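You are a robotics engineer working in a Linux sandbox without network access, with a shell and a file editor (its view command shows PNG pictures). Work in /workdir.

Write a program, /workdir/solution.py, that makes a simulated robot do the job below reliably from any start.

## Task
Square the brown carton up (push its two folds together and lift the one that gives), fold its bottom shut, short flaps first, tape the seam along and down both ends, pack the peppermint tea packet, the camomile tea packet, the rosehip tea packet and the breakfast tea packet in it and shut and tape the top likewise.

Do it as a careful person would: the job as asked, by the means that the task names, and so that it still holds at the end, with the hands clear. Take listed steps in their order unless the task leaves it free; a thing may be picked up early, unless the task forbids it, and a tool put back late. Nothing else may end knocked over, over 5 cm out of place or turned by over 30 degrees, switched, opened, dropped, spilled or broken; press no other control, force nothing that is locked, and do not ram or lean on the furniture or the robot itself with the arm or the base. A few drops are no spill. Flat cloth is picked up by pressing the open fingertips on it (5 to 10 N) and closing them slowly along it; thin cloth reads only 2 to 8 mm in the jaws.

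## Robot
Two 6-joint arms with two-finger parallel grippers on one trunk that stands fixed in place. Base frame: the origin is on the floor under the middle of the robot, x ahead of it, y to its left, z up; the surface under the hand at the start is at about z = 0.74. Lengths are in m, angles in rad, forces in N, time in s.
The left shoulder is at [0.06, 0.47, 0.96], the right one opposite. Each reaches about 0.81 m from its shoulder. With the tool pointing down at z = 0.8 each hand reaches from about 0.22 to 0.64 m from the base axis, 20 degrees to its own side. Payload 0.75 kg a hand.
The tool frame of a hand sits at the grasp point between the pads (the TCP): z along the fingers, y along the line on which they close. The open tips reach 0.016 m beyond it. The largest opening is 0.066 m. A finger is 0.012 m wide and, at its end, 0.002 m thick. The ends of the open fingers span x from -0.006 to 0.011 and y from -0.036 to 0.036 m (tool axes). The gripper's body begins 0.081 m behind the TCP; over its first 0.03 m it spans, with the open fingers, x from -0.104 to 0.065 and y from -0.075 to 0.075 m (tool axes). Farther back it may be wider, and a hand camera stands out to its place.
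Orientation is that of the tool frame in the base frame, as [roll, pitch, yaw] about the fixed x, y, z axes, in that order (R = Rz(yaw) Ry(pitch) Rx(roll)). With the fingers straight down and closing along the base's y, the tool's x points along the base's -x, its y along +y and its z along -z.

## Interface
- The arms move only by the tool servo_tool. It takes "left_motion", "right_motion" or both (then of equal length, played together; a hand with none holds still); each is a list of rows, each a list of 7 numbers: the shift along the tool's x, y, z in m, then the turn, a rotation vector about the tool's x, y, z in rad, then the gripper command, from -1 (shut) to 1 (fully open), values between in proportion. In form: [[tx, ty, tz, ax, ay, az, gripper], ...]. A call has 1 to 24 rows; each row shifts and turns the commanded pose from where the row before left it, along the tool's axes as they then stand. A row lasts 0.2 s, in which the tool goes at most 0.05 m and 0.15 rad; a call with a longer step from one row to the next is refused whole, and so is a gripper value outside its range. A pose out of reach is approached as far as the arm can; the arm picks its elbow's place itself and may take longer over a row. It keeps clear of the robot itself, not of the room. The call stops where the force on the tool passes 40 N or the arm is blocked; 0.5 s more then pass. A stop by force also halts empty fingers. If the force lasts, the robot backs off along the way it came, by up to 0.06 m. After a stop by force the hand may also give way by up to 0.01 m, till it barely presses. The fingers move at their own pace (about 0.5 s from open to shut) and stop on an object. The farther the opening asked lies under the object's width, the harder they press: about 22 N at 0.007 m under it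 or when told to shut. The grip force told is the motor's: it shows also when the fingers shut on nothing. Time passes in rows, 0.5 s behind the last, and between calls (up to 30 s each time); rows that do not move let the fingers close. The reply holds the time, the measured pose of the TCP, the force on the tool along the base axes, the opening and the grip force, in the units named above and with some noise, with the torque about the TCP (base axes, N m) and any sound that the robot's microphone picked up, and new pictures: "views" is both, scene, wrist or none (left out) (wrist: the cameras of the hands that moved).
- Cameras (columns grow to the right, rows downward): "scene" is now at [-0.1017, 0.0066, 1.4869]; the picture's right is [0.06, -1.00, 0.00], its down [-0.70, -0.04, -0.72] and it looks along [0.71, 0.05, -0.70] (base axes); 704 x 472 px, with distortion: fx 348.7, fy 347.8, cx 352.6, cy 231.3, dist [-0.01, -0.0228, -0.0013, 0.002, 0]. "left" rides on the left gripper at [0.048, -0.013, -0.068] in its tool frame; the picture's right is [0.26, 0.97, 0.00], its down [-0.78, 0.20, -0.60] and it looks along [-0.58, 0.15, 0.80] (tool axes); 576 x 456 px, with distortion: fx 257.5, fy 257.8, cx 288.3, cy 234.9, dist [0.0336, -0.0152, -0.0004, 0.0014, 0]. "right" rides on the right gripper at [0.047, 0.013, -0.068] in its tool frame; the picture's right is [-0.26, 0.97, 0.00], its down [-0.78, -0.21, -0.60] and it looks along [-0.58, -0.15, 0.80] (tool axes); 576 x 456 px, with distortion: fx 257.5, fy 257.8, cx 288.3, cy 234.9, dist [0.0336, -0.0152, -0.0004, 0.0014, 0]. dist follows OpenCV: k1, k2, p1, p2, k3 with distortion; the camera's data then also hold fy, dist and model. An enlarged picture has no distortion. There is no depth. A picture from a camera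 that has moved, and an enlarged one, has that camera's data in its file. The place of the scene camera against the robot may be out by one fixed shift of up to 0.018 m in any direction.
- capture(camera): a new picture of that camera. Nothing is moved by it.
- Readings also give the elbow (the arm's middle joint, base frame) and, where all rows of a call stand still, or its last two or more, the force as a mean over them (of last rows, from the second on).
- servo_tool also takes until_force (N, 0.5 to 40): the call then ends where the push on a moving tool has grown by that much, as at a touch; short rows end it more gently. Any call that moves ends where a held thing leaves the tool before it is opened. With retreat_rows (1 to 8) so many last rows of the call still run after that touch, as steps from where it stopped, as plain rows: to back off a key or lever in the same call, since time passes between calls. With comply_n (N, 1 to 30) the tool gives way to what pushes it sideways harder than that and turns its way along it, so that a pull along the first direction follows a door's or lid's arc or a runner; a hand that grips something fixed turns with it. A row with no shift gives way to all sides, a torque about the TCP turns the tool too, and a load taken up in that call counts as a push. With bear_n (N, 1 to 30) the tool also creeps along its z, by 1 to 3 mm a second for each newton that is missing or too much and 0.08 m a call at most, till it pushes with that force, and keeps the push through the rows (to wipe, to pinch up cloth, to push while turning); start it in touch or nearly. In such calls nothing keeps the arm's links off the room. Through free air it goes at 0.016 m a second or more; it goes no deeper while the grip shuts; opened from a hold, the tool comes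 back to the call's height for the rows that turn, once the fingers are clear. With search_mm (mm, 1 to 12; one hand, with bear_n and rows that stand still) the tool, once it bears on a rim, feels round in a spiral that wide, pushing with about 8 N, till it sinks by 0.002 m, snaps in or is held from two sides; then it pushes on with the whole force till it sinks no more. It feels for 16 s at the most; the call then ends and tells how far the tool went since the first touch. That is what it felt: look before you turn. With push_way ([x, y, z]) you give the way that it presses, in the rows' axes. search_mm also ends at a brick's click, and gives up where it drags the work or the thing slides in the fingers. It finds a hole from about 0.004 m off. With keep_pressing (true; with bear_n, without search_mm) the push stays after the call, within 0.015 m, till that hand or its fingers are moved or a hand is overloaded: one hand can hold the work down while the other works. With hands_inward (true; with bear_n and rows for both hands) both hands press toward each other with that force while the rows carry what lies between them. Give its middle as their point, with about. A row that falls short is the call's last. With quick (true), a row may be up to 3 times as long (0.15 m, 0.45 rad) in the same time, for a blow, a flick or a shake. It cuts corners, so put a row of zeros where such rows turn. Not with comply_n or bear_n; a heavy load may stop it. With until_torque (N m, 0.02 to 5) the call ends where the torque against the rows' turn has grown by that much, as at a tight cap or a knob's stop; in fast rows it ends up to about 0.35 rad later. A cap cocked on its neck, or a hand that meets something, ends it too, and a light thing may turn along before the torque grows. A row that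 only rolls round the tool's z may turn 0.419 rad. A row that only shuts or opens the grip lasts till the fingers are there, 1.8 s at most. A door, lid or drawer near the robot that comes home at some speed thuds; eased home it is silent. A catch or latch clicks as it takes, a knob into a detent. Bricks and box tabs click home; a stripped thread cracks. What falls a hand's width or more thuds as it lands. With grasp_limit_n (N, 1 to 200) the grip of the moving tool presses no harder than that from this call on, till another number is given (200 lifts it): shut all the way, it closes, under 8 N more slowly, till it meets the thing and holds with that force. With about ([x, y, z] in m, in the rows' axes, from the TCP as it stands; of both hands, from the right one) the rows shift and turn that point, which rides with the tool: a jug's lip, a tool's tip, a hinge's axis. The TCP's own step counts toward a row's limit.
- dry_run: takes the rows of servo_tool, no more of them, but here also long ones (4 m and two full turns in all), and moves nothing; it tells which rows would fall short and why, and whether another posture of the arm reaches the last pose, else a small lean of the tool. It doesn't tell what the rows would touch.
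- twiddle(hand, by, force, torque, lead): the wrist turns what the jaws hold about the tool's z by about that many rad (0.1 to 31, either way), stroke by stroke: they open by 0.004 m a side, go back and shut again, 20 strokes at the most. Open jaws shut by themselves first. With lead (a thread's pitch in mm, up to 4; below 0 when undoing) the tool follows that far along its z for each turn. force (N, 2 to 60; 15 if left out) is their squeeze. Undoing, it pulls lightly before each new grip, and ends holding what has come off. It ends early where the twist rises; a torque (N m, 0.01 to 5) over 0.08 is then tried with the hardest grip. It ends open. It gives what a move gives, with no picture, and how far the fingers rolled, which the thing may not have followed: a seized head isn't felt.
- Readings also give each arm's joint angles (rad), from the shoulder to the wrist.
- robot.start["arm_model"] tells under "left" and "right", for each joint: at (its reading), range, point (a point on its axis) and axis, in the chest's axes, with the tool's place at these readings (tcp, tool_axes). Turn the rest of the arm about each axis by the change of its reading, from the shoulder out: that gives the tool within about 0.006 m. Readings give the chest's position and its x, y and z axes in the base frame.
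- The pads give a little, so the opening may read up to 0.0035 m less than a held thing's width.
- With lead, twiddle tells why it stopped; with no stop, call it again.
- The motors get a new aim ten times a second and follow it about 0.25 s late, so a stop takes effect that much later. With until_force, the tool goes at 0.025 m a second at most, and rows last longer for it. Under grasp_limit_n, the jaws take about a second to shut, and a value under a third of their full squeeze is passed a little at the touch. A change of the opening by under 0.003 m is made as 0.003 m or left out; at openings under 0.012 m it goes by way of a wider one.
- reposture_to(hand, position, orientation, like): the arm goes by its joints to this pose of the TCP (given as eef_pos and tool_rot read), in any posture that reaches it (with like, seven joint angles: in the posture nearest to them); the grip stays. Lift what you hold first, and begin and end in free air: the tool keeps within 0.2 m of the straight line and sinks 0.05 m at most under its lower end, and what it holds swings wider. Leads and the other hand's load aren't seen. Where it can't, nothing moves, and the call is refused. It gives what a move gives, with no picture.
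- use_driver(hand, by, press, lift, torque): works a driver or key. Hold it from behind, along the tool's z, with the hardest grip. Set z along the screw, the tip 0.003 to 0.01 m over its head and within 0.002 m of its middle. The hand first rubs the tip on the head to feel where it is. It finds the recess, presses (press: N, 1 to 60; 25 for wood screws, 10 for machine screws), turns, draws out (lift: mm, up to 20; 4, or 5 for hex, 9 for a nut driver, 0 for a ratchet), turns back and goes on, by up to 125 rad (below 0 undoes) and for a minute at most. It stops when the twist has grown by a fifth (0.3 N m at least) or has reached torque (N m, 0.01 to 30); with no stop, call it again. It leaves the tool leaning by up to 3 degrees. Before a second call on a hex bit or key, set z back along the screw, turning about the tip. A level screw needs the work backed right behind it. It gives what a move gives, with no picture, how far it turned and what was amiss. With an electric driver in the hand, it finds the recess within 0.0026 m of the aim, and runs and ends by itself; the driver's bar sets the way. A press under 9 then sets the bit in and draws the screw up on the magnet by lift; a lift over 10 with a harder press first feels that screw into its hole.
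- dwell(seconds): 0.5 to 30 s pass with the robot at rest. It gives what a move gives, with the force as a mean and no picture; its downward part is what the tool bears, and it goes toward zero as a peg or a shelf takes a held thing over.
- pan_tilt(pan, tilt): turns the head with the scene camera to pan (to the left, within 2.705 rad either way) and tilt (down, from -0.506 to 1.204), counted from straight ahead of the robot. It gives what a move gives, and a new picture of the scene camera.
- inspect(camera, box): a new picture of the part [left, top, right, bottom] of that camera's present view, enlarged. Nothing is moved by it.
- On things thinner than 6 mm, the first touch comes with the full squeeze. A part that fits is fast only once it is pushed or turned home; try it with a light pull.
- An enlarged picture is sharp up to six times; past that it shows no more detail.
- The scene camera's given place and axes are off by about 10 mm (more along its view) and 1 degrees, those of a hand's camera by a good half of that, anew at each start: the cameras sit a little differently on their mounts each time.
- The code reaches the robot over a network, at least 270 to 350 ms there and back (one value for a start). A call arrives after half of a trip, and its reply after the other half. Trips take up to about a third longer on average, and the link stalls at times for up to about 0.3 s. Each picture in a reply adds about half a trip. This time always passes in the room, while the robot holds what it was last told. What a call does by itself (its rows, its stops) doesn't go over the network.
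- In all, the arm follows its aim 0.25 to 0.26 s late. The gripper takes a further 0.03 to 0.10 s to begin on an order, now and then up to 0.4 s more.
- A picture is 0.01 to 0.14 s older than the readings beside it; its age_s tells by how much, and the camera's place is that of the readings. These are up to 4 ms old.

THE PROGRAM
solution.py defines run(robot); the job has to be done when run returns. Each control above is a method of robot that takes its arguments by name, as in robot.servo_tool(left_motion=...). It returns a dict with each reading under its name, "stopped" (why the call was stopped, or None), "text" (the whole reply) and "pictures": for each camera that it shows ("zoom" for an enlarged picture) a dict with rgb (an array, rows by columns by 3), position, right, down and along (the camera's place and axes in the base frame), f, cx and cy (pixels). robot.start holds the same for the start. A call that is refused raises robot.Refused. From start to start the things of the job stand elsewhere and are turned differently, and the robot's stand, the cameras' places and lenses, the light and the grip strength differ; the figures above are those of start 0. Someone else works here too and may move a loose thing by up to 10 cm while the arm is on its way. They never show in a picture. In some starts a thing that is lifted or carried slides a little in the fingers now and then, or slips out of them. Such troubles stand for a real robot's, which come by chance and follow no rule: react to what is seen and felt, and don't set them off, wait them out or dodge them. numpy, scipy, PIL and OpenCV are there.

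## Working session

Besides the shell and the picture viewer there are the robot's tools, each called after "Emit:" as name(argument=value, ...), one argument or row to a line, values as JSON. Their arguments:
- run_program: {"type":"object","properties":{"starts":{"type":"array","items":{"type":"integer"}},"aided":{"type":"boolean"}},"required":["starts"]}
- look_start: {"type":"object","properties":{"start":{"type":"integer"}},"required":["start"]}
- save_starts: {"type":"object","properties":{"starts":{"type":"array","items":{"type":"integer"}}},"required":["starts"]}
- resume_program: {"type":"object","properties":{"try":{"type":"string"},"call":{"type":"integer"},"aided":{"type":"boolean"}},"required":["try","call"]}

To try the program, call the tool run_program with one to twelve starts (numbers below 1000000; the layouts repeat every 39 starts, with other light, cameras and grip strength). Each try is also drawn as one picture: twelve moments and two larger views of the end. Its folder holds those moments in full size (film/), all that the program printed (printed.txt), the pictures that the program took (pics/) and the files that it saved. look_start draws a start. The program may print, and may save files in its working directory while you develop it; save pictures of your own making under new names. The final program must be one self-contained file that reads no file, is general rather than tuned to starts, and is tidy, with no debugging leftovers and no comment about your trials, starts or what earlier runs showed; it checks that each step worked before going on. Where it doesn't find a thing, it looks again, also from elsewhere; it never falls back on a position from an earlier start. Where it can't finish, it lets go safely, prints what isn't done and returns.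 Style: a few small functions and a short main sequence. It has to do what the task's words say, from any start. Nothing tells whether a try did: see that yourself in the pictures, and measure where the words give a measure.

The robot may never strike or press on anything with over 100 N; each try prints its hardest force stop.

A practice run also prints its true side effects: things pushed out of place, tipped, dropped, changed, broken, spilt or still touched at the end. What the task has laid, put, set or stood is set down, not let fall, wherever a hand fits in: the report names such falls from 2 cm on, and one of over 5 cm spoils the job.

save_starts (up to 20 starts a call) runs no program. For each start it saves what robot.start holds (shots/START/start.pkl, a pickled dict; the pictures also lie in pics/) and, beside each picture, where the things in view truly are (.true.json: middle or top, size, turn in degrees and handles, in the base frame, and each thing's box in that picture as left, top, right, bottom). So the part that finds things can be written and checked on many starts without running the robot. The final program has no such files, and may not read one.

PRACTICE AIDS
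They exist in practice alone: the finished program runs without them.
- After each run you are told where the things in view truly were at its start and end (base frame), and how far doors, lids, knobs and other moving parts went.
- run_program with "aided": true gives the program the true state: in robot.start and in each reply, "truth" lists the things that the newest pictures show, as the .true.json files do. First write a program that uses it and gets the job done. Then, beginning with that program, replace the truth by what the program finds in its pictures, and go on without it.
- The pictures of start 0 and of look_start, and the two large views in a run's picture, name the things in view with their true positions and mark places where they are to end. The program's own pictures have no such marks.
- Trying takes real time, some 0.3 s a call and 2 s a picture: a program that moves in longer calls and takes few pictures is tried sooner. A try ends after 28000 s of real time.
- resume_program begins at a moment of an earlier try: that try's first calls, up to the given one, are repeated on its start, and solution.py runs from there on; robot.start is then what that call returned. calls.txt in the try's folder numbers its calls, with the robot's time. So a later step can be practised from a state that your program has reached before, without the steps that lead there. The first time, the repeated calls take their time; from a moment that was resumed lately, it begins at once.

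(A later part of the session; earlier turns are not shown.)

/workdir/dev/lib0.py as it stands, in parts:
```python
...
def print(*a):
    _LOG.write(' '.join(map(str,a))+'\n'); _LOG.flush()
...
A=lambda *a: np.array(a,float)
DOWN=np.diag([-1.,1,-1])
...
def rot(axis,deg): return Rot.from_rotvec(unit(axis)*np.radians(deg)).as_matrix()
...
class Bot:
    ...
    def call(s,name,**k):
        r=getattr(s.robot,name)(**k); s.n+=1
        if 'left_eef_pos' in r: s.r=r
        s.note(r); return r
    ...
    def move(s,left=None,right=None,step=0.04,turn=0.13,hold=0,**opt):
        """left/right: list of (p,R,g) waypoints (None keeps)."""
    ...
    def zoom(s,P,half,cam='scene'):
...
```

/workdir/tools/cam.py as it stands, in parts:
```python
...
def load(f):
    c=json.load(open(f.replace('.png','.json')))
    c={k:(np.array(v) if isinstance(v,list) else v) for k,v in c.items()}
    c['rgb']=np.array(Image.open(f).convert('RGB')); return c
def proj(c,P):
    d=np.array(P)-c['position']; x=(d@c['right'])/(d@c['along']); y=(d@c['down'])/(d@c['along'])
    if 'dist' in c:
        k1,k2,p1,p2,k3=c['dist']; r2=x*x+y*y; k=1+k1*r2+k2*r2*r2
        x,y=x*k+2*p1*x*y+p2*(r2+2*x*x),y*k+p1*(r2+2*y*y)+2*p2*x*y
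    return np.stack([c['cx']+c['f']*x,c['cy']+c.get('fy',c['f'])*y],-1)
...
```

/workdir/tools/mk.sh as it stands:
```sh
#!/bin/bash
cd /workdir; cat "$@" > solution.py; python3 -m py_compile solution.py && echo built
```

View /tmp/m.png

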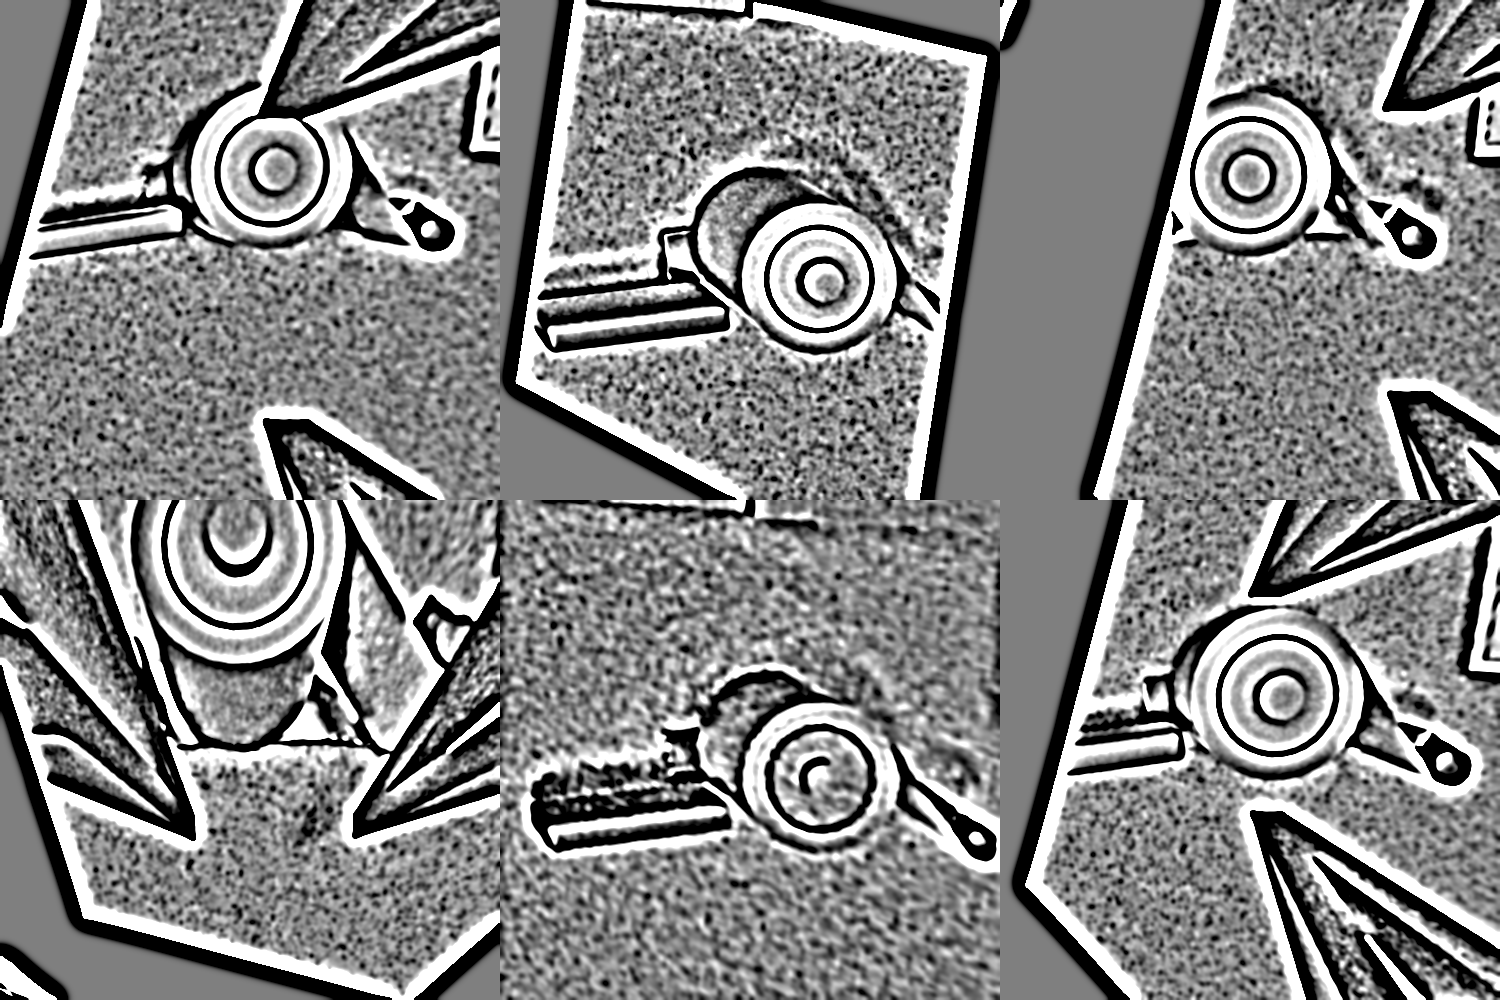

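```bash
cd /workdir; python3 - <<'E'
import sys,time; sys.path.insert(0,'tools')
from cam import *
def speck(f,res=0.001):
    c=load(f'runs/{f}.png')
    xs=np.arange(0.25,0.65,res); ys=np.arange(-0.22,-0.62,-res)
    P=np.stack(np.broadcast_arrays(xs[None],ys[:,None],0.74),-1)
    uv=proj(c,P).astype(np.float32); g=np.log(cv2.remap(c['rgb'].mean(2).astype(np.float32),uv[...,0],uv[...,1],cv2.INTER_LINEAR)+5)
    d=cv2.GaussianBlur(g,(0,0),1.3)-cv2.GaussianBlur(g,(0,0),5)
    bad=cv2.dilate(((abs(d)>0.08)|(g<np.log(60))).astype(np.uint8),np.ones((13,13)))>0
    d[bad]=0
    return d,bad
ref,rb=speck('004_start5/pics/007_zoom')
for f in ('004_start5/pics/009_right','004_start5/pics/015_right','004_start5/pics/013_right','004_start5/pics/005_scene','004_start5/pics/010_right'):
    d,bad=speck(f); o=[]
    for i in range(0,360,30):
        for j in range(0,360,30):
            if bad[i:i+40,j:j+40].mean()>0.1 or rb[i:i+40,j:j+40].mean()>0.3: continue
            i0,j0=max(0,i-70),max(0,j-70)
            m=cv2.matchTemplate(ref[i0:i+110,j0:j+110],d[i:i+40,j:j+40],cv2.TM_CCORR)/1600/d[i:i+40,j:j+40].std()/ref[~rb].std()
            _,mx,_,loc=cv2.minMaxLoc(m); o.append((round(mx,2),loc[0]+j0-j,loc[1]+i0-i))
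    print(f,o[:22])
E
```

```text
004_start5/pics/009_right [(0.61, 16, 49), (0.7, 17, 49), (0.62, 18, 50), (0.78, 16, 49), (0.72, 17, 49), (0.62, 14, 49), (0.82, 15, 49), (0.49, 28, 54), (1.89, 13, 50), (0.44, 17, 62), (0.49, 20, 64), (0.43, 22, 65), (0.59, 33, 2), (0.48, 30, 67), (0.49, -41, 2), (0.49, -64, -6), (0.26, 64, -7), (0.28, 50, 28), (0.68, 67, -30), (0.38, -54, -55), (0.34, -63, -33), (0.22, -4, -2)]
004_start5/pics/015_right [(0.85, 20, 48), (0.8, 20, 48), (0.63, 21, 49), (0.64, 24, 52), (0.62, -59, -14), (0.42, 11, 59), (0.51, 12, 60), (0.43, 15, 61), (0.51, 60, -7), (0.5, -8, 6), (0.43, -52, 3), (0.26, 43, -26), (0.54, 70, -30), (0.39, 36, -39), (0.44, 21, -34), (0.39, 6, -35), (0.26, 70, -55), (0.41, 66, -68), (0.34, 5, -64), (0.39, -32, -57)]
004_start5/pics/013_right [(0.58, 16, 43), (0.54, 19, 43), (0.56, 21, 43), (0.56, 69, -49), (0.59, 17, 44), (0.61, 20, 44), (0.61, 22, 44), (0.51, -60, -36), (0.53, -54, -34), (0.33, 8, -57), (0.25, -7, 3)]
004_start5/pics/005_scene [(0.42, -1, 1), (0.53, -1, 1), (0.37, -1, 1), (0.54, -1, 1), (0.51, -1, 1), (0.6, -1, 1), (0.49, -1, 0), (0.39, -1, 1), (0.48, -1, 1), (0.52, -1, 1), (0.5, -2, 0), (0.44, -1, 0), (0.49, -1, 0), (0.61, -1, 0), (0.6, -1, 0), (0.49, -2, 1), (0.51, -35, 64), (0.56, -1, 0), (0.62, -1, 1), (0.47, -1, 0), (0.68, -1, 0), (0.55, -1, 1)]
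004_start5/pics/010_right [(0.7, 16, 37), (0.67, 17, 38), (0.86, 15, 38), (0.4, 28, 39), (0.33, -64, 49), (0.75, 14, 39), (0.46, 29, 40), (0.47, 18, 56), (0.36, 22, 57), (0.29, 62, 2), (0.25, 60, -42), (0.65, 70, -34), (0.25, -52, -20)]
```

```bash
cd /workdir; cat > dev/kin.py <<'E'
SIDE={'left':1,'right':-1}
QLO=np.array([-3.054,-1.815,0.035,-3.054,-1.833,-3.054]); QHI=np.array([3.054,1.222,3.107,3.054,2.199,3.054])
LINKS=np.array([[0,0,0],[0.0596,0,0.3],[0,0,0.2],[0,0,0.1],[0,0,0.1048],[0,0,0.095]])
def _r(ax,a):
    c,s=np.cos(a),np.sin(a)
    return np.array([[c,0,s],[0,1,0],[-s,0,c]]) if ax==1 else np.array([[c,-s,0],[s,c,0],[0,0,1]])
def chain(h,q):
    p=np.array([0.06,0.47*SIDE[h],0.96]); R=np.eye(3); P=[];Ax=[];Rs=[]
    for i,ax in enumerate((2,1,1,2,1,2)):
        sg=1 if ax==1 else -SIDE[h]
        P.append(p); Ax.append(R[:,ax]*sg); R=R@_r(ax,sg*q[i]); Rs.append(R); p=p+R@LINKS[i]
    return p,R,np.array(P),np.array(Ax),Rs
def fk(h,q): return chain(h,q)[:2]
def jac(h,q):
    p,R,P,Ax,_=chain(h,q); return np.vstack([np.cross(Ax,p-P).T,Ax.T])
def iks(h,p,R):
    s=-SIDE[h]; w=p-R[:,2]*0.1998-np.array([0.06,0.47*SIDE[h],0.96])
    a=np.arctan2(w[1],w[0]); r=np.hypot(w[0],w[1]); d=np.linalg.norm(w); L1=np.hypot(0.0596,0.3); off=np.arctan2(0.0596,0.3)
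    c=(d*d-L1*L1-0.09)/(0.6*L1)
    if abs(c)>1: return []
    e=np.arccos(c); q2=np.arctan2(r,w[2])-np.arctan2(0.3*np.sin(e),L1+0.3*c)-off; q3=e+off
    M=(_r(2,a)@_r(1,q2+q3)).T@R; out=[]
    for f in (1,-1):
        out.append(np.array([s*a,q2,q3,s*np.arctan2(f*M[1,2],f*M[0,2]),f*np.arccos(np.clip(M[2,2],-1,1)),s*np.arctan2(f*M[2,1],-f*M[2,0])]))
    return out
def okq(q,m=0.06): return bool(np.all(q>QLO+m) and np.all(q<QHI-m))
def q7(q): return [float(x) for x in np.insert(q,2,0)]
def q6(r,h): return np.delete(np.array(r[h+'_joint angles']),2)
E
cat > dev/e9.py <<'E'
def run(robot):
    b=Bot(robot); rng=np.random.default_rng(1); data=[]
    b.move(left=([0.3,0.5,1.05],DOWN),right=([0.33,-0.45,1.05],DOWN))
    b.move(left=([0.12,0.74,1.08],rot(Z,70)@DOWN),right=([0.1,-0.74,1.08],rot(Z,-70)@DOWN))
    r=b.call('pan_tilt',pan=-0.12,tilt=0.85); c=r['pictures']['scene']; zs=[]
    for y in (0.28,-0.1,-0.5):
        for x in (0.35,0.62): zs.append(b.zoom([x,y,0.74],0.27))
    for i in range(26):
        for h in SIDE:
            while True:
                p=A(rng.uniform(0.28,0.5),SIDE[h]*rng.uniform(0.12,0.35 if h=='left' else 0.55),rng.uniform(0.84,0.98))
                az=rng.uniform(-100,100)-SIDE[h]*40; ln=rng.uniform(0,80)
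                R=rot(Z,az)@rot(Y,-ln)@DOWN@rot(Z,rng.uniform(-180,180))
                look=R@A(-0.58,0.15*SIDE[h],0.8); cam=p+R@A(0.048,0,-0.068)
                if look[2]>-0.55 or p[2]-0.1*R[2,2]-0.11*np.sin(np.radians(ln))<0.86: continue
                hit=cam+look*(0.74-cam[2])/look[2]
                if not(0.3<hit[0]<0.62 and -0.6<hit[1]<0.35): continue
                qs=[q for q in iks(h,p,R) if okq(q,0.15)]
                if qs and qs[0][4]>0.3: break
            try: r=b.call('reposture_to',hand=h,position=list(map(float,p)),orientation=list(map(float,Rot.from_matrix(R).as_euler('xyz'))),like=q7(qs[0]))
            except robot.Refused as e: print('refused',h,p,qs[0],e); continue
            pic=b.call('capture',camera=h)['pictures'][h]
            if i<3: print(r['t'],q6(r,h)-qs[0],r['stopped'],r['text'].split('\n')[-1])
            data.append(dict(h=h,qc=qs[0],pic=pic,r={k:v for k,v in r.items() if k.startswith(h)}))
    pickle.dump(dict(scene=c,zs=zs,data=data,T=b.T),open('cal.pkl','wb'))
E
tools/mk.sh dev/lib0.py dev/kin.py dev/e9.py
```

```text
built
```

Emit:
run_program(
  starts=[28,5,16],
  aided=true,
)

```text
start 28: the program ran to its end; ended at 181 s after 113 calls; force stops 0; side effects: none; picture: runs/013_start28/film.png
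truly, at the start (base frame, m): brown carton middle [0.438, -0.094, 0.742], turned -89.0 degrees; peppermint tea packet middle [0.347, 0.184, 0.759], turned -4.0 degrees; brown carton inside top [0.396, -0.094, 0.818], turned -89.0 degrees; camomile tea packet middle [0.47, 0.312, 0.759], turned -43.0 degrees; rosehip tea packet middle [0.492, 0.157, 0.759], turned 72.0 degrees; breakfast tea packet middle [0.655, 0.24, 0.759], turned -165.0 degrees; brown carton left bottom flap middle [0.355, -0.06, 0.748], turned to 0.0 degrees (shut 90.0, open 0.0); brown carton front bottom flap middle [0.352, -0.095, 0.742], turned to 0.0 degrees (shut 90.0, open 0.0); brown carton left wall middle [0.438, -0.058, 0.748], turned to 2.0 degrees (shut 90.0, open 0.0); brown carton back bottom flap middle [0.355, -0.245, 0.751], turned to 0.0 degrees (shut 90.0, open 0.0); brown carton back wall middle [0.442, -0.243, 0.751], turned to 178.0 degrees (shut 90.0, open 0.0); brown carton left top flap middle [0.52, -0.057, 0.748], turned to 0.0 degrees (shut 90.0, open 0.0); brown carton front top flap middle [0.525, -0.092, 0.742], turned to 0.0 degrees (shut 90.0, open 0.0); brown carton back top flap middle [0.528, -0.242, 0.751], turned to 0.0 degrees (shut 90.0, open 0.0)
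truly, at the end (base frame, m): brown carton middle [0.438, -0.094, 0.742], turned -89.0 degrees; peppermint tea packet middle [0.347, 0.184, 0.759], turned -4.0 degrees; brown carton inside top [0.396, -0.094, 0.818], turned -89.0 degrees; camomile tea packet middle [0.47, 0.312, 0.759], turned -43.0 degrees; rosehip tea packet middle [0.492, 0.157, 0.759], turned 72.0 degrees; breakfast tea packet middle [0.655, 0.24, 0.759], turned -165.0 degrees; brown carton right bottom flap middle [0.36, -0.28, 0.744], turned to -0.0 degrees (shut 90.0, open 0.0); brown carton right wall middle [0.442, -0.279, 0.744], turned to 2.0 degrees (shut 90.0, open 0.0); brown carton back bottom flap middle [0.355, -0.245, 0.751], turned to 0.0 degrees (shut 90.0, open 0.0); brown carton back wall middle [0.442, -0.243, 0.751], turned to 178.0 degrees (shut 90.0, open 0.0); red tape gun middle [0.576, -0.466, 0.769], turned 10.0 degrees; brown carton right top flap middle [0.525, -0.277, 0.744], turned to -0.0 degrees (shut 90.0, open 0.0); brown carton back top flap middle [0.528, -0.242, 0.751], turned to 0.0 degrees (shut 90.0, open 0.0); brown carton left bottom flap middle [0.355, -0.06, 0.748], turned to 0.0 degrees (shut 90.0, open 0.0); brown carton front bottom flap middle [0.352, -0.095, 0.742], turned to 0.0 degrees (shut 90.0, open 0.0); brown carton left wall middle [0.438, -0.058, 0.748], turned to 2.0 degrees (shut 90.0, open 0.0)
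truly, parts that move: brown carton left bottom flap turns from 90 (shut) to 0 (open) degrees: 0 at the start, 0 to 0 on the way, 0 at the end; brown carton front bottom flap turns from 90 (shut) to 0 (open) degrees: 0 at the start, 0 to 0 on the way, 0 at the end; brown carton left wall turns from 90 (shut) to 0 (open) degrees: 2 at the start, 2 to 2 on the way, 2 at the end; brown carton back bottom flap turns from 90 (shut) to 0 (open) degrees: 0 at the start, 0 to 0 on the way, 0 at the end; brown carton back wall turns from 90 (shut) to 0 (open) degrees: 178 at the start, 178 to 178 on the way, 178 at the end; brown carton left top flap turns from 90 (shut) to 0 (open) degrees: 0 at the start, 0 to 0 on the way, 0 at the end; brown carton front top flap turns from 90 (shut) to 0 (open) degrees: 0 at the start, 0 to 0 on the way, 0 at the end; brown carton back top flap turns from 90 (shut) to 0 (open) degrees: 0 at the start, 0 to 0 on the way, 0 at the end

start 5: the program ran to its end; ended at 187 s after 113 calls; force stops 0; side effects: none; picture: runs/013_start5/film.png
truly, at the start (base frame, m): brown carton middle [0.383, -0.083, 0.742], turned -3.0 degrees; peppermint tea packet middle [0.292, 0.18, 0.759], turned -120.0 degrees; brown carton inside top [0.381, -0.125, 0.818], turned -3.0 degrees; camomile tea packet middle [0.42, 0.395, 0.759], turned -38.0 degrees; rosehip tea packet middle [0.413, 0.156, 0.759], turned 14.0 degrees; breakfast tea packet middle [0.58, 0.198, 0.759], turned 91.0 degrees; brown carton left top flap middle [0.352, 0.001, 0.748], turned to 0.0 degrees (shut 90.0, open 0.0); brown carton left wall middle [0.348, -0.081, 0.748], turned to 2.0 degrees (shut 90.0, open 0.0); brown carton front top flap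 middle [0.387, 0.003, 0.742], turned to 0.0 degrees (shut 90.0, open 0.0); brown carton left bottom flap middle [0.344, -0.164, 0.748], turned to 0.0 degrees (shut 90.0, open 0.0); brown carton front bottom flap middle [0.379, -0.169, 0.742], turned to 0.0 degrees (shut 90.0, open 0.0); brown carton back top flap middle [0.537, -0.004, 0.751], turned to 0.0 degrees (shut 90.0, open 0.0); brown carton back wall middle [0.533, -0.09, 0.751], turned to 178.0 degrees (shut 90.0, open 0.0); brown carton back bottom flap middle [0.529, -0.176, 0.751], turned to 0.0 degrees (shut 90.0, open 0.0); brown carton right top flap middle [0.572, -0.009, 0.744], turned to -0.0 degrees (shut 90.0, open 0.0); red tape gun middle [0.406, -0.396, 0.769], turned 9.0 degrees
truly, at the end (base frame, m): brown carton middle [0.383, -0.083, 0.742], turned -3.0 degrees; peppermint tea packet middle [0.292, 0.18, 0.759], turned -120.0 degrees; brown carton inside top [0.381, -0.125, 0.818], turned -3.0 degrees; camomile tea packet middle [0.42, 0.395, 0.759], turned -38.0 degrees; rosehip tea packet middle [0.413, 0.156, 0.759], turned 14.0 degrees; breakfast tea packet middle [0.58, 0.198, 0.759], turned 91.0 degrees; red tape gun middle [0.406, -0.396, 0.769], turned 9.0 degrees; brown carton front bottom flap middle [0.379, -0.169, 0.742], turned to 0.0 degrees (shut 90.0, open 0.0); brown carton left top flap middle [0.352, 0.001, 0.748], turned to 0.0 degrees (shut 90.0, open 0.0); brown carton left bottom flap middle [0.344, -0.164, 0.748], turned to 0.0 degrees (shut 90.0, open 0.0); brown carton front top flap middle [0.387, 0.003, 0.742], turned to 0.0 degrees (shut 90.0, open 0.0); brown carton back bottom flap middle [0.529, -0.176, 0.751], turned to 0.0 degrees (shut 90.0, open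 0.0); brown carton right bottom flap middle [0.564, -0.174, 0.744], turned to -0.0 degrees (shut 90.0, open 0.0); brown carton left wall middle [0.348, -0.081, 0.748], turned to 2.0 degrees (shut 90.0, open 0.0); brown carton back wall middle [0.533, -0.09, 0.751], turned to 178.0 degrees (shut 90.0, open 0.0); brown carton back top flap middle [0.537, -0.004, 0.751], turned to 0.0 degrees (shut 90.0, open 0.0)
truly, parts that move: brown carton left top flap turns from 90 (shut) to 0 (open) degrees: 0 at the start, 0 to 0 on the way, 0 at the end; brown carton left wall turns from 90 (shut) to 0 (open) degrees: 2 at the start, 2 to 2 on the way, 2 at the end; brown carton front top flap turns from 90 (shut) to 0 (open) degrees: 0 at the start, 0 to 0 on the way, 0 at the end; brown carton left bottom flap turns from 90 (shut) to 0 (open) degrees: 0 at the start, 0 to 0 on the way, 0 at the end; brown carton front bottom flap turns from 90 (shut) to 0 (open) degrees: 0 at the start, 0 to 0 on the way, 0 at the end; brown carton back top flap turns from 90 (shut) to 0 (open) degrees: 0 at the start, 0 to 0 on the way, 0 at the end; brown carton back wall turns from 90 (shut) to 0 (open) degrees: 178 at the start, 178 to 178 on the way, 178 at the end; brown carton back bottom flap turns from 90 (shut) to 0 (open) degrees: 0 at the start, 0 to 0 on the way, 0 at the end

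start 16: the program ran to its end; ended at 188 s after 113 calls; force stops 0; side effects: none; picture: runs/013_start16/film.png
truly, at the start (base frame, m): brown carton middle [0.343, -0.053, 0.742], turned -74.0 degrees; peppermint tea packet middle [0.341, 0.193, 0.759], turned 104.0 degrees; brown carton inside top [0.302, -0.065, 0.818], turned -74.0 degrees; camomile tea packet middle [0.273, 0.33, 0.759], turned 9.0 degrees; rosehip tea packet middle [0.509, 0.073, 0.759], turned -30.0 degrees; breakfast tea packet middle [0.475, 0.302, 0.759], turned 97.0 degrees; brown carton left wall middle [0.333, -0.019, 0.748], turned to 2.0 degrees (shut 90.0, open 0.0); brown carton left top flap middle [0.412, 0.004, 0.748], turned to 0.0 degrees (shut 90.0, open 0.0); brown carton left bottom flap middle [0.254, -0.043, 0.748], turned to 0.0 degrees (shut 90.0, open 0.0); brown carton front top flap middle [0.425, -0.029, 0.742], turned to 0.0 degrees (shut 90.0, open 0.0); brown carton front bottom flap middle [0.26, -0.077, 0.742], turned to 0.0 degrees (shut 90.0, open 0.0); brown carton back wall middle [0.385, -0.197, 0.751], turned to 178.0 degrees (shut 90.0, open 0.0); brown carton back top flap middle [0.468, -0.172, 0.751], turned to 0.0 degrees (shut 90.0, open 0.0); brown carton back bottom flap middle [0.302, -0.221, 0.751], turned to 0.0 degrees (shut 90.0, open 0.0); leaflet middle [0.71, -0.029, 0.873], turned -88.0 degrees
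truly, at the end (base frame, m): brown carton middle [0.343, -0.053, 0.742], turned -74.0 degrees; peppermint tea packet middle [0.341, 0.193, 0.759], turned 104.0 degrees; brown carton inside top [0.302, -0.065, 0.818], turned -74.0 degrees; camomile tea packet middle [0.273, 0.33, 0.759], turned 9.0 degrees; rosehip tea packet middle [0.509, 0.073, 0.759], turned -30.0 degrees; breakfast tea packet middle [0.475, 0.302, 0.759], turned 97.0 degrees; red tape gun middle [0.446, -0.492, 0.769], turned -9.0 degrees; brown carton right bottom flap middle [0.316, -0.254, 0.744], turned to -0.0 degrees (shut 90.0, open 0.0); brown carton right wall middle [0.395, -0.231, 0.744], turned to 2.0 degrees (shut 90.0, open 0.0); brown carton back bottom flap middle [0.302, -0.221, 0.751], turned to 0.0 degrees (shut 90.0, open 0.0); brown carton back wall middle [0.385, -0.197, 0.751], turned to 178.0 degrees (shut 90.0, open 0.0); brown carton right top flap middle [0.474, -0.207, 0.744], turned to -0.0 degrees (shut 90.0, open 0.0); brown carton left wall middle [0.333, -0.019, 0.748], turned to 2.0 degrees (shut 90.0, open 0.0); brown carton back top flap middle [0.468, -0.172, 0.751], turned to 0.0 degrees (shut 90.0, open 0.0); brown carton left top flap middle [0.412, 0.004, 0.748], turned to 0.0 degrees (shut 90.0, open 0.0); brown carton left bottom flap middle [0.254, -0.043, 0.748], turned to 0.0 degrees (shut 90.0, open 0.0)
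truly, parts that move: brown carton left wall turns from 90 (shut) to 0 (open) degrees: 2 at the start, 2 to 2 on the way, 2 at the end; brown carton left top flap turns from 90 (shut) to 0 (open) degrees: 0 at the start, 0 to 0 on the way, 0 at the end; brown carton left bottom flap turns from 90 (shut) to 0 (open) degrees: 0 at the start, 0 to 0 on the way, 0 at the end; brown carton front top flap turns from 90 (shut) to 0 (open) degrees: 0 at the start, 0 to 0 on the way, 0 at the end; brown carton front bottom flap turns from 90 (shut) to 0 (open) degrees: 0 at the start, 0 to 0 on the way, 0 at the end; brown carton back wall turns from 90 (shut) to 0 (open) degrees: 178 at the start, 178 to 178 on the way, 178 at the end; brown carton back top flap turns from 90 (shut) to 0 (open) degrees: 0 at the start, 0 to 0 on the way, 0 at the end; brown carton back bottom flap turns from 90 (shut) to 0 (open) degrees: 0 at the start, 0 to 0 on the way, 0 at the end
```

```bash
cd /workdir; cat runs/013_start28/log.txt | cut -c1-250
cat > dev/calib_study.py <<'E'
import sys,pickle,time; sys.path.insert(0,'/workdir/tools')
from cam import *
from scipy.spatial.transform import Rotation as Rot
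from scipy.optimize import least_squares
np.set_printoptions(precision=4,suppress=True,linewidth=200)
RES=0.00125; X0,Y0=0.15,-0.9; NX,NY=int(0.75/RES),int(1.5/RES)
GRID=np.stack(np.broadcast_arrays((X0+RES*np.arange(NX))[None],(Y0+RES*np.arange(NY))[:,None],0.74),-1).astype(np.float32)
def axes(c): return np.array([c['right'],c['down'],c['along']]).T
def speckle(c):
    d=GRID-c['position']; dep=d@c['along']; 
    far=(dep<0.55*np.linalg.norm(d,axis=-1))|(dep>c['f']*0.002)
    uv=proj(c,GRID).astype(np.float32); uv[far]=-9
    rgb=cv2.remap(c['rgb'].astype(np.float32),uv[...,0],uv[...,1],cv2.INTER_LINEAR)
    g=np.log(rgb.mean(2)+5)
    s=cv2.GaussianBlur(g,(0,0),1.0)-cv2.GaussianBlur(g,(0,0),4)
    sm=cv2.blur(rgb,(5,5)); sat=(sm.max(2)-sm.min(2))/(sm.max(2)+1)
    bad=cv2.dilate(((abs(s)>0.09)|(g<np.log(55))|(sat>0.3)).astype(np.uint8),np.ones((11,11)))>0
    s[bad]=0; s/=np.sqrt(cv2.blur(s*s,(41,41))/(cv2.blur((~bad).astype(np.float32),(41,41))+1e-3)+1e-7)
    return np.nan_to_num(s),~bad
def matches(c,ref,reach,N=32,stride=20):
    s,ok=speckle(c); out=[]
    fr=cv2.boxFilter(ok.astype(np.float32),-1,(N,N),anchor=(0,0))
    for i in range(0,NY-N,stride):
        for j in range(0,NX-N,stride):
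            if fr[i,j]<0.8: continue
            i0,j0=max(0,i-reach),max(0,j-reach)
            m=cv2.matchTemplate(ref[i0:i+N+reach,j0:j+N+reach],s[i:i+N,j:j+N],cv2.TM_CCORR)/N/N
            _,mx,_,(x,y)=cv2.minMaxLoc(m)
            if mx<0.3 or not(0<x<m.shape[1]-1 and 0<y<m.shape[0]-1): continue
            dx=(m[y,x-1]-m[y,x+1])/(2*(m[y,x-1]+m[y,x+1]-2*mx)); dy=(m[y-1,x]-m[y+1,x])/(2*(m[y-1,x]+m[y+1,x]-2*mx))
            out.append((j,i,j0+x+dx,i0+y+dy,mx))
    o=np.array(out).reshape(-1,5); W=lambda a:np.c_[X0+RES*(a[:,0]+N/2-.5),Y0+RES*(a[:,1]+N/2-.5),np.full(len(a),0.74)]
    ray=(W(o[:,:2])-c['position'])@axes(c); 
    return ray[:,:2]/ray[:,2:],W(o[:,2:4]),W(o[:,:2]),o[:,4]
def moved(c,x):
    R=Rot.from_rotvec(x[3:]).as_matrix()
    return dict(c,position=c['position']+x[:3],right=R@c['right'],down=R@c['down'],along=R@c['along'])
def locate(c,ref):
    ray,W,V,sc=matches(c,ref,64)
    if len(W)<5: return None
    M,inl=cv2.estimateAffinePartial2D(V[:,:2]*1000,W[:,:2]*1000,ransacReprojThreshold=5)
    inl=inl.ravel()>0
    if inl.sum()<5: return None
    ray,W=ray[inl],W[inl]; x=np.zeros(6); n0=inl.sum()
    for it,reach in enumerate((12,4,0)):
        def res(x):
            cc=moved(c,x); d=(W-cc['position'])@axes(cc)
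            return np.r_[((d[:,:2]/d[:,2:]-ray)*d[:,2:]).ravel()/0.0004,x[:3]/0.02,x[3:]/0.06]
        r=least_squares(res,x,loss='soft_l1'); x=r.x
        if reach: ray,W,V,sc=matches(moved(c,x),ref,reach,24,16)
    e=np.linalg.norm(r.fun[:-6].reshape(-1,2),axis=1); k=e<2.5
    return dict(x=x,ray=ray[k],W=W[k],n0=n0,n=len(W),rms=np.median(e)*0.4)
if __name__=='__main__':
  for s in (28,5,16):
    D=pickle.load(open(f'runs/013_start{s}/cal.pkl','rb'))
    S=[speckle(z) for z in D['zs']]; ref=(sum(a for a,b in S)/np.maximum(1,sum(b*1 for a,b in S))).astype(np.float32)
    t=time.time()
    for d in D['data']:
        d['loc']=l=locate(d['pic'],ref)
        if s==28: print(d['h'],None if l is None else (l['n0'],l['n'],len(l['W']),round(l['rms'],2),(l['x'][:3]*1000).round(1),np.degrees(l['x'][3:]).round(1)))
        d['pic']['rgb']=None
    print(s,time.time()-t,sum(d['loc'] is not None for d in D['data']))
    D['zs']=None; pickle.dump(D,open(f'/tmp/loc{s}.pkl','wb'))
E
python3 dev/calib_study.py 2>&1 | sed 's/np.int64//g; s/np.float64//g; s/array//g' | head -70
```

```text
12.5 [-0.0043  0.0039  0.0037 -0.0026  0.0025 -0.0012] None head pan, tilt: [-0.119, 0.848]
16.7 [-0.0066  0.0048 -0.0001  0.0072  0.0004  0.0039] None head pan, tilt: [-0.119, 0.848]
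19.5 [ 0.0045  0.0063  0.0181 -0.0023 -0.0047 -0.0099] None head pan, tilt: [-0.119, 0.848]
23.1 [ 0.0047  0.004   0.0165 -0.0079 -0.0021 -0.0129] None head pan, tilt: [-0.119, 0.848]
26.6 [-0.006   0.0198  0.0003  0.003   0.0027  0.0049] None head pan, tilt: [-0.119, 0.848]
30.3 [-0.0052  0.0069  0.0154  0.0111 -0.0079  0.0065] None head pan, tilt: [-0.119, 0.848]
/workdir/dev/calib_study.py:12: RuntimeWarning: overflow encountered in cast
  uv=proj(c,GRID).astype(np.float32); uv[far]=-9
left ((59), 182, 171, (0.42), ([ 0.9, -2. ,  5.1]), ([ 3.3, -0.9, -2.6]))
right ((23), 140, 139, (0.41), ([-17.8,  -8.9,  16.4]), ([ 2.6, -2.3,  3.6]))
left ((39), 112, 95, (0.6), ([  5.5, -16.9,   6.7]), ([ 4. , -0.2, -1.8]))
right ((49), 114, 110, (0.21), ([  2.3, -20. ,   5.8]), ([-3.9, -3.1, -2.6]))
left ((60), 271, 262, (0.36), ([11. , -3.5, 13.3]), ([ 3.1, -2.1, -2. ]))
right ((42), 222, 213, (0.32), ([-9.4, -3.7, 12.5]), ([ 1.3, -4. ,  4.4]))
left ((84), 233, 203, (0.56), ([-4.1, -7.9,  1.8]), ([ 3. ,  1.1, -3.5]))
right ((49), 133, 122, (0.52), ([  9.8, -27.3,   8.3]), ([-5.3, -1.2, -2.6]))
left ((21), 71, 71, (0.22), ([  0.3, -17.8,   5.3]), ([ 3.1, -0.6, -2.8]))
right ((12), 43, 41, (0.18), ([  2.7, -12.6,  10.4]), ([-1.5, -5. , -0.5]))
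left ((30), 107, 107, (0.22), ([ 11.2, -17.7,  16.3]), ([ 2.1, -2.9, -2.6]))
right ((17), 78, 58, (0.68), ([-8.3, -7.2, 11.1]), ([ 1.8, -2.1,  3.5]))
left ((50), 262, 262, (0.3), ([-0.1, -9.4,  6.3]), ([ 3.5, -2.4, -1.7]))
right ((42), 125, 122, (0.3), ([ -2.1, -16.2,  27.7]), ([ 0.8, -5.8,  1.7]))
left ((42), 124, 122, (0.25), ([  2.8, -20.9,  12.7]), ([ 1.8, -2.6, -2.9]))
right ((19), 110, 97, (0.39), ([ -4.5, -22.1,  13.9]), ([-2.1, -4. , -1.2]))
left ((55), 115, 114, (0.32), ([ -6.5, -12.5,   3.5]), ([ 3.8, -0.5, -2.9]))
right ((20), 81, 81, (0.34), ([ 0.3, -9.2, 24.1]), ([ 0.8, -5.9,  2.6]))
left ((33), 83, 74, (0.26), ([ 11.6, -17.2,   3.9]), ([ 4.4,  0.4, -2. ]))
right ((40), 177, 141, (0.58), ([  1.1, -33. ,  13.4]), ([-4.6, -2.6, -2. ]))
left ((67), 220, 192, (0.59), ([ 7. , -1.3, 11.6]), ([ 3.8, -1.4, -1.3]))
right ((32), 126, 122, (0.31), ([-10.4, -10.3,  21. ]), ([ 0.9, -3.7,  2.3]))
left ((101), 285, 223, (0.72), ([  5.4, -23. ,   9.5]), ([ 3.7,  0. , -2.2]))
right ((14), 88, 85, (0.2), ([-1.8, -4.7, 12.1]), ([ 1.2, -5.2,  0.7]))
left ((57), 219, 212, (0.38), ([11.7, -5.1, 14.3]), ([ 3.3, -2. , -1.8]))
right ((17), 128, 125, (0.33), ([-0.6, -7.1, 15.2]), ([ 1.7, -5.4, -0.4]))
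left ((54), 122, 119, (0.35), ([ -0.9, -10.3,   3.7]), ([ 4.2, -0.5, -2.5]))
right ((65), 256, 255, (0.29), ([-9.1, -3. , 18.3]), ([ 2.1, -3.2,  4.8]))
left ((41), 219, 218, (0.3), ([ 9.2, -9.5, 17.4]), ([ 1.6, -3.6, -1.8]))
right ((12), 96, 88, (0.29), ([ 5.3, -3.5, 13.3]), ([ 0.6, -6.2, -0.7]))
left ((72), 270, 252, (0.45), ([  9.1, -19.8,  21.1]), ([ 2.2, -3.7, -0.8]))
right ((33), 164, 161, (0.41), ([ -1.7, -27.8,   5. ]), ([-5.3, -0.4, -1.5]))
left ((56), 196, 158, (0.4), ([ 8.6, -2.1,  9.2]), ([ 4. , -0.1, -1.8]))
right ((21), 54, 54, (0.18), ([-13.3, -11.4,  14.3]), ([ 1.4, -3.4,  3.1]))
left ((39), 97, 97, (0.15), ([ -4.7, -10.3,   2.5]), ([ 3.1, -1.2, -3. ]))
right ((16), 66, 66, (0.24), ([ -3.9, -16.7,  14.6]), ([-1.7, -4.6, -0.7]))
left ((40), 104, 97, (0.4), ([ 10.7, -21.7,  14.3]), ([ 2.5, -2.1, -2.4]))
right ((33), 190, 184, (0.29), ([-10.5,  -5.2,  22.6]), ([ 1.8, -4.8,  3.6]))
left ((37), 104, 103, (0.22), ([  5.2, -18.5,   6.8]), ([ 3.7, -1.2, -1.8]))
right ((25), 156, 148, (0.33), ([  3.1, -11.4,  15.6]), ([ 0.4, -5.8,  1.3]))
left ((56), 318, 267, (0.43), ([  7.6, -18.3,  22.4]), ([ 2.4, -3.4, -0. ]))
right ((8), 76, 76, (0.25), ([ -4.5, -12.9,  12.9]), ([-0.2, -4.4, -0.2]))
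left ((28), 163, 163, (0.29), ([-2.7, -6.4,  3.2]), ([ 2.9, -2.3, -2.4]))
right ((47), 246, 224, (0.39), ([-5.9, -8.1, 11.1]), ([ 1.4, -3.4,  3.6]))
left ((31), 149, 143, (0.33), ([ 13. , -15.2,  16.4]), ([ 2.4, -2.2, -2.7]))
right ((22), 94, 94, (0.19), ([  8.5, -12.8,  14.8]), ([-0.6, -6.2, -1.4]))
left ((71), 172, 144, (0.54), ([ -0.3, -18.4,   6. ]), ([ 4. ,  0.5, -2.4]))
right ((34), 126, 126, (0.27), ([ -7.1, -11.8,  19.3]), ([-0.4, -4.8, -0.8]))
left ((72), 213, 192, (0.37), ([  9.9, -20.9,  16.3]), ([ 2.3, -2.3, -2.6]))
right ((6), 12, 6, (0.97), ([45.3, 71.5,  1.1]), ([-0.8, -0. , -2. ]))
left ((29), 68, 68, (0.19), ([ 8., -1.,  7.]), ([ 3.1, -0.9, -2.9]))
right ((37), 256, 237, (0.43), ([ -4.5, -31.9,   9.1]), ([-4.5, -0.2, -2.3]))
28 30.719517707824707 52
5 31.42288088798523 52
16 31.933632373809814 52
```

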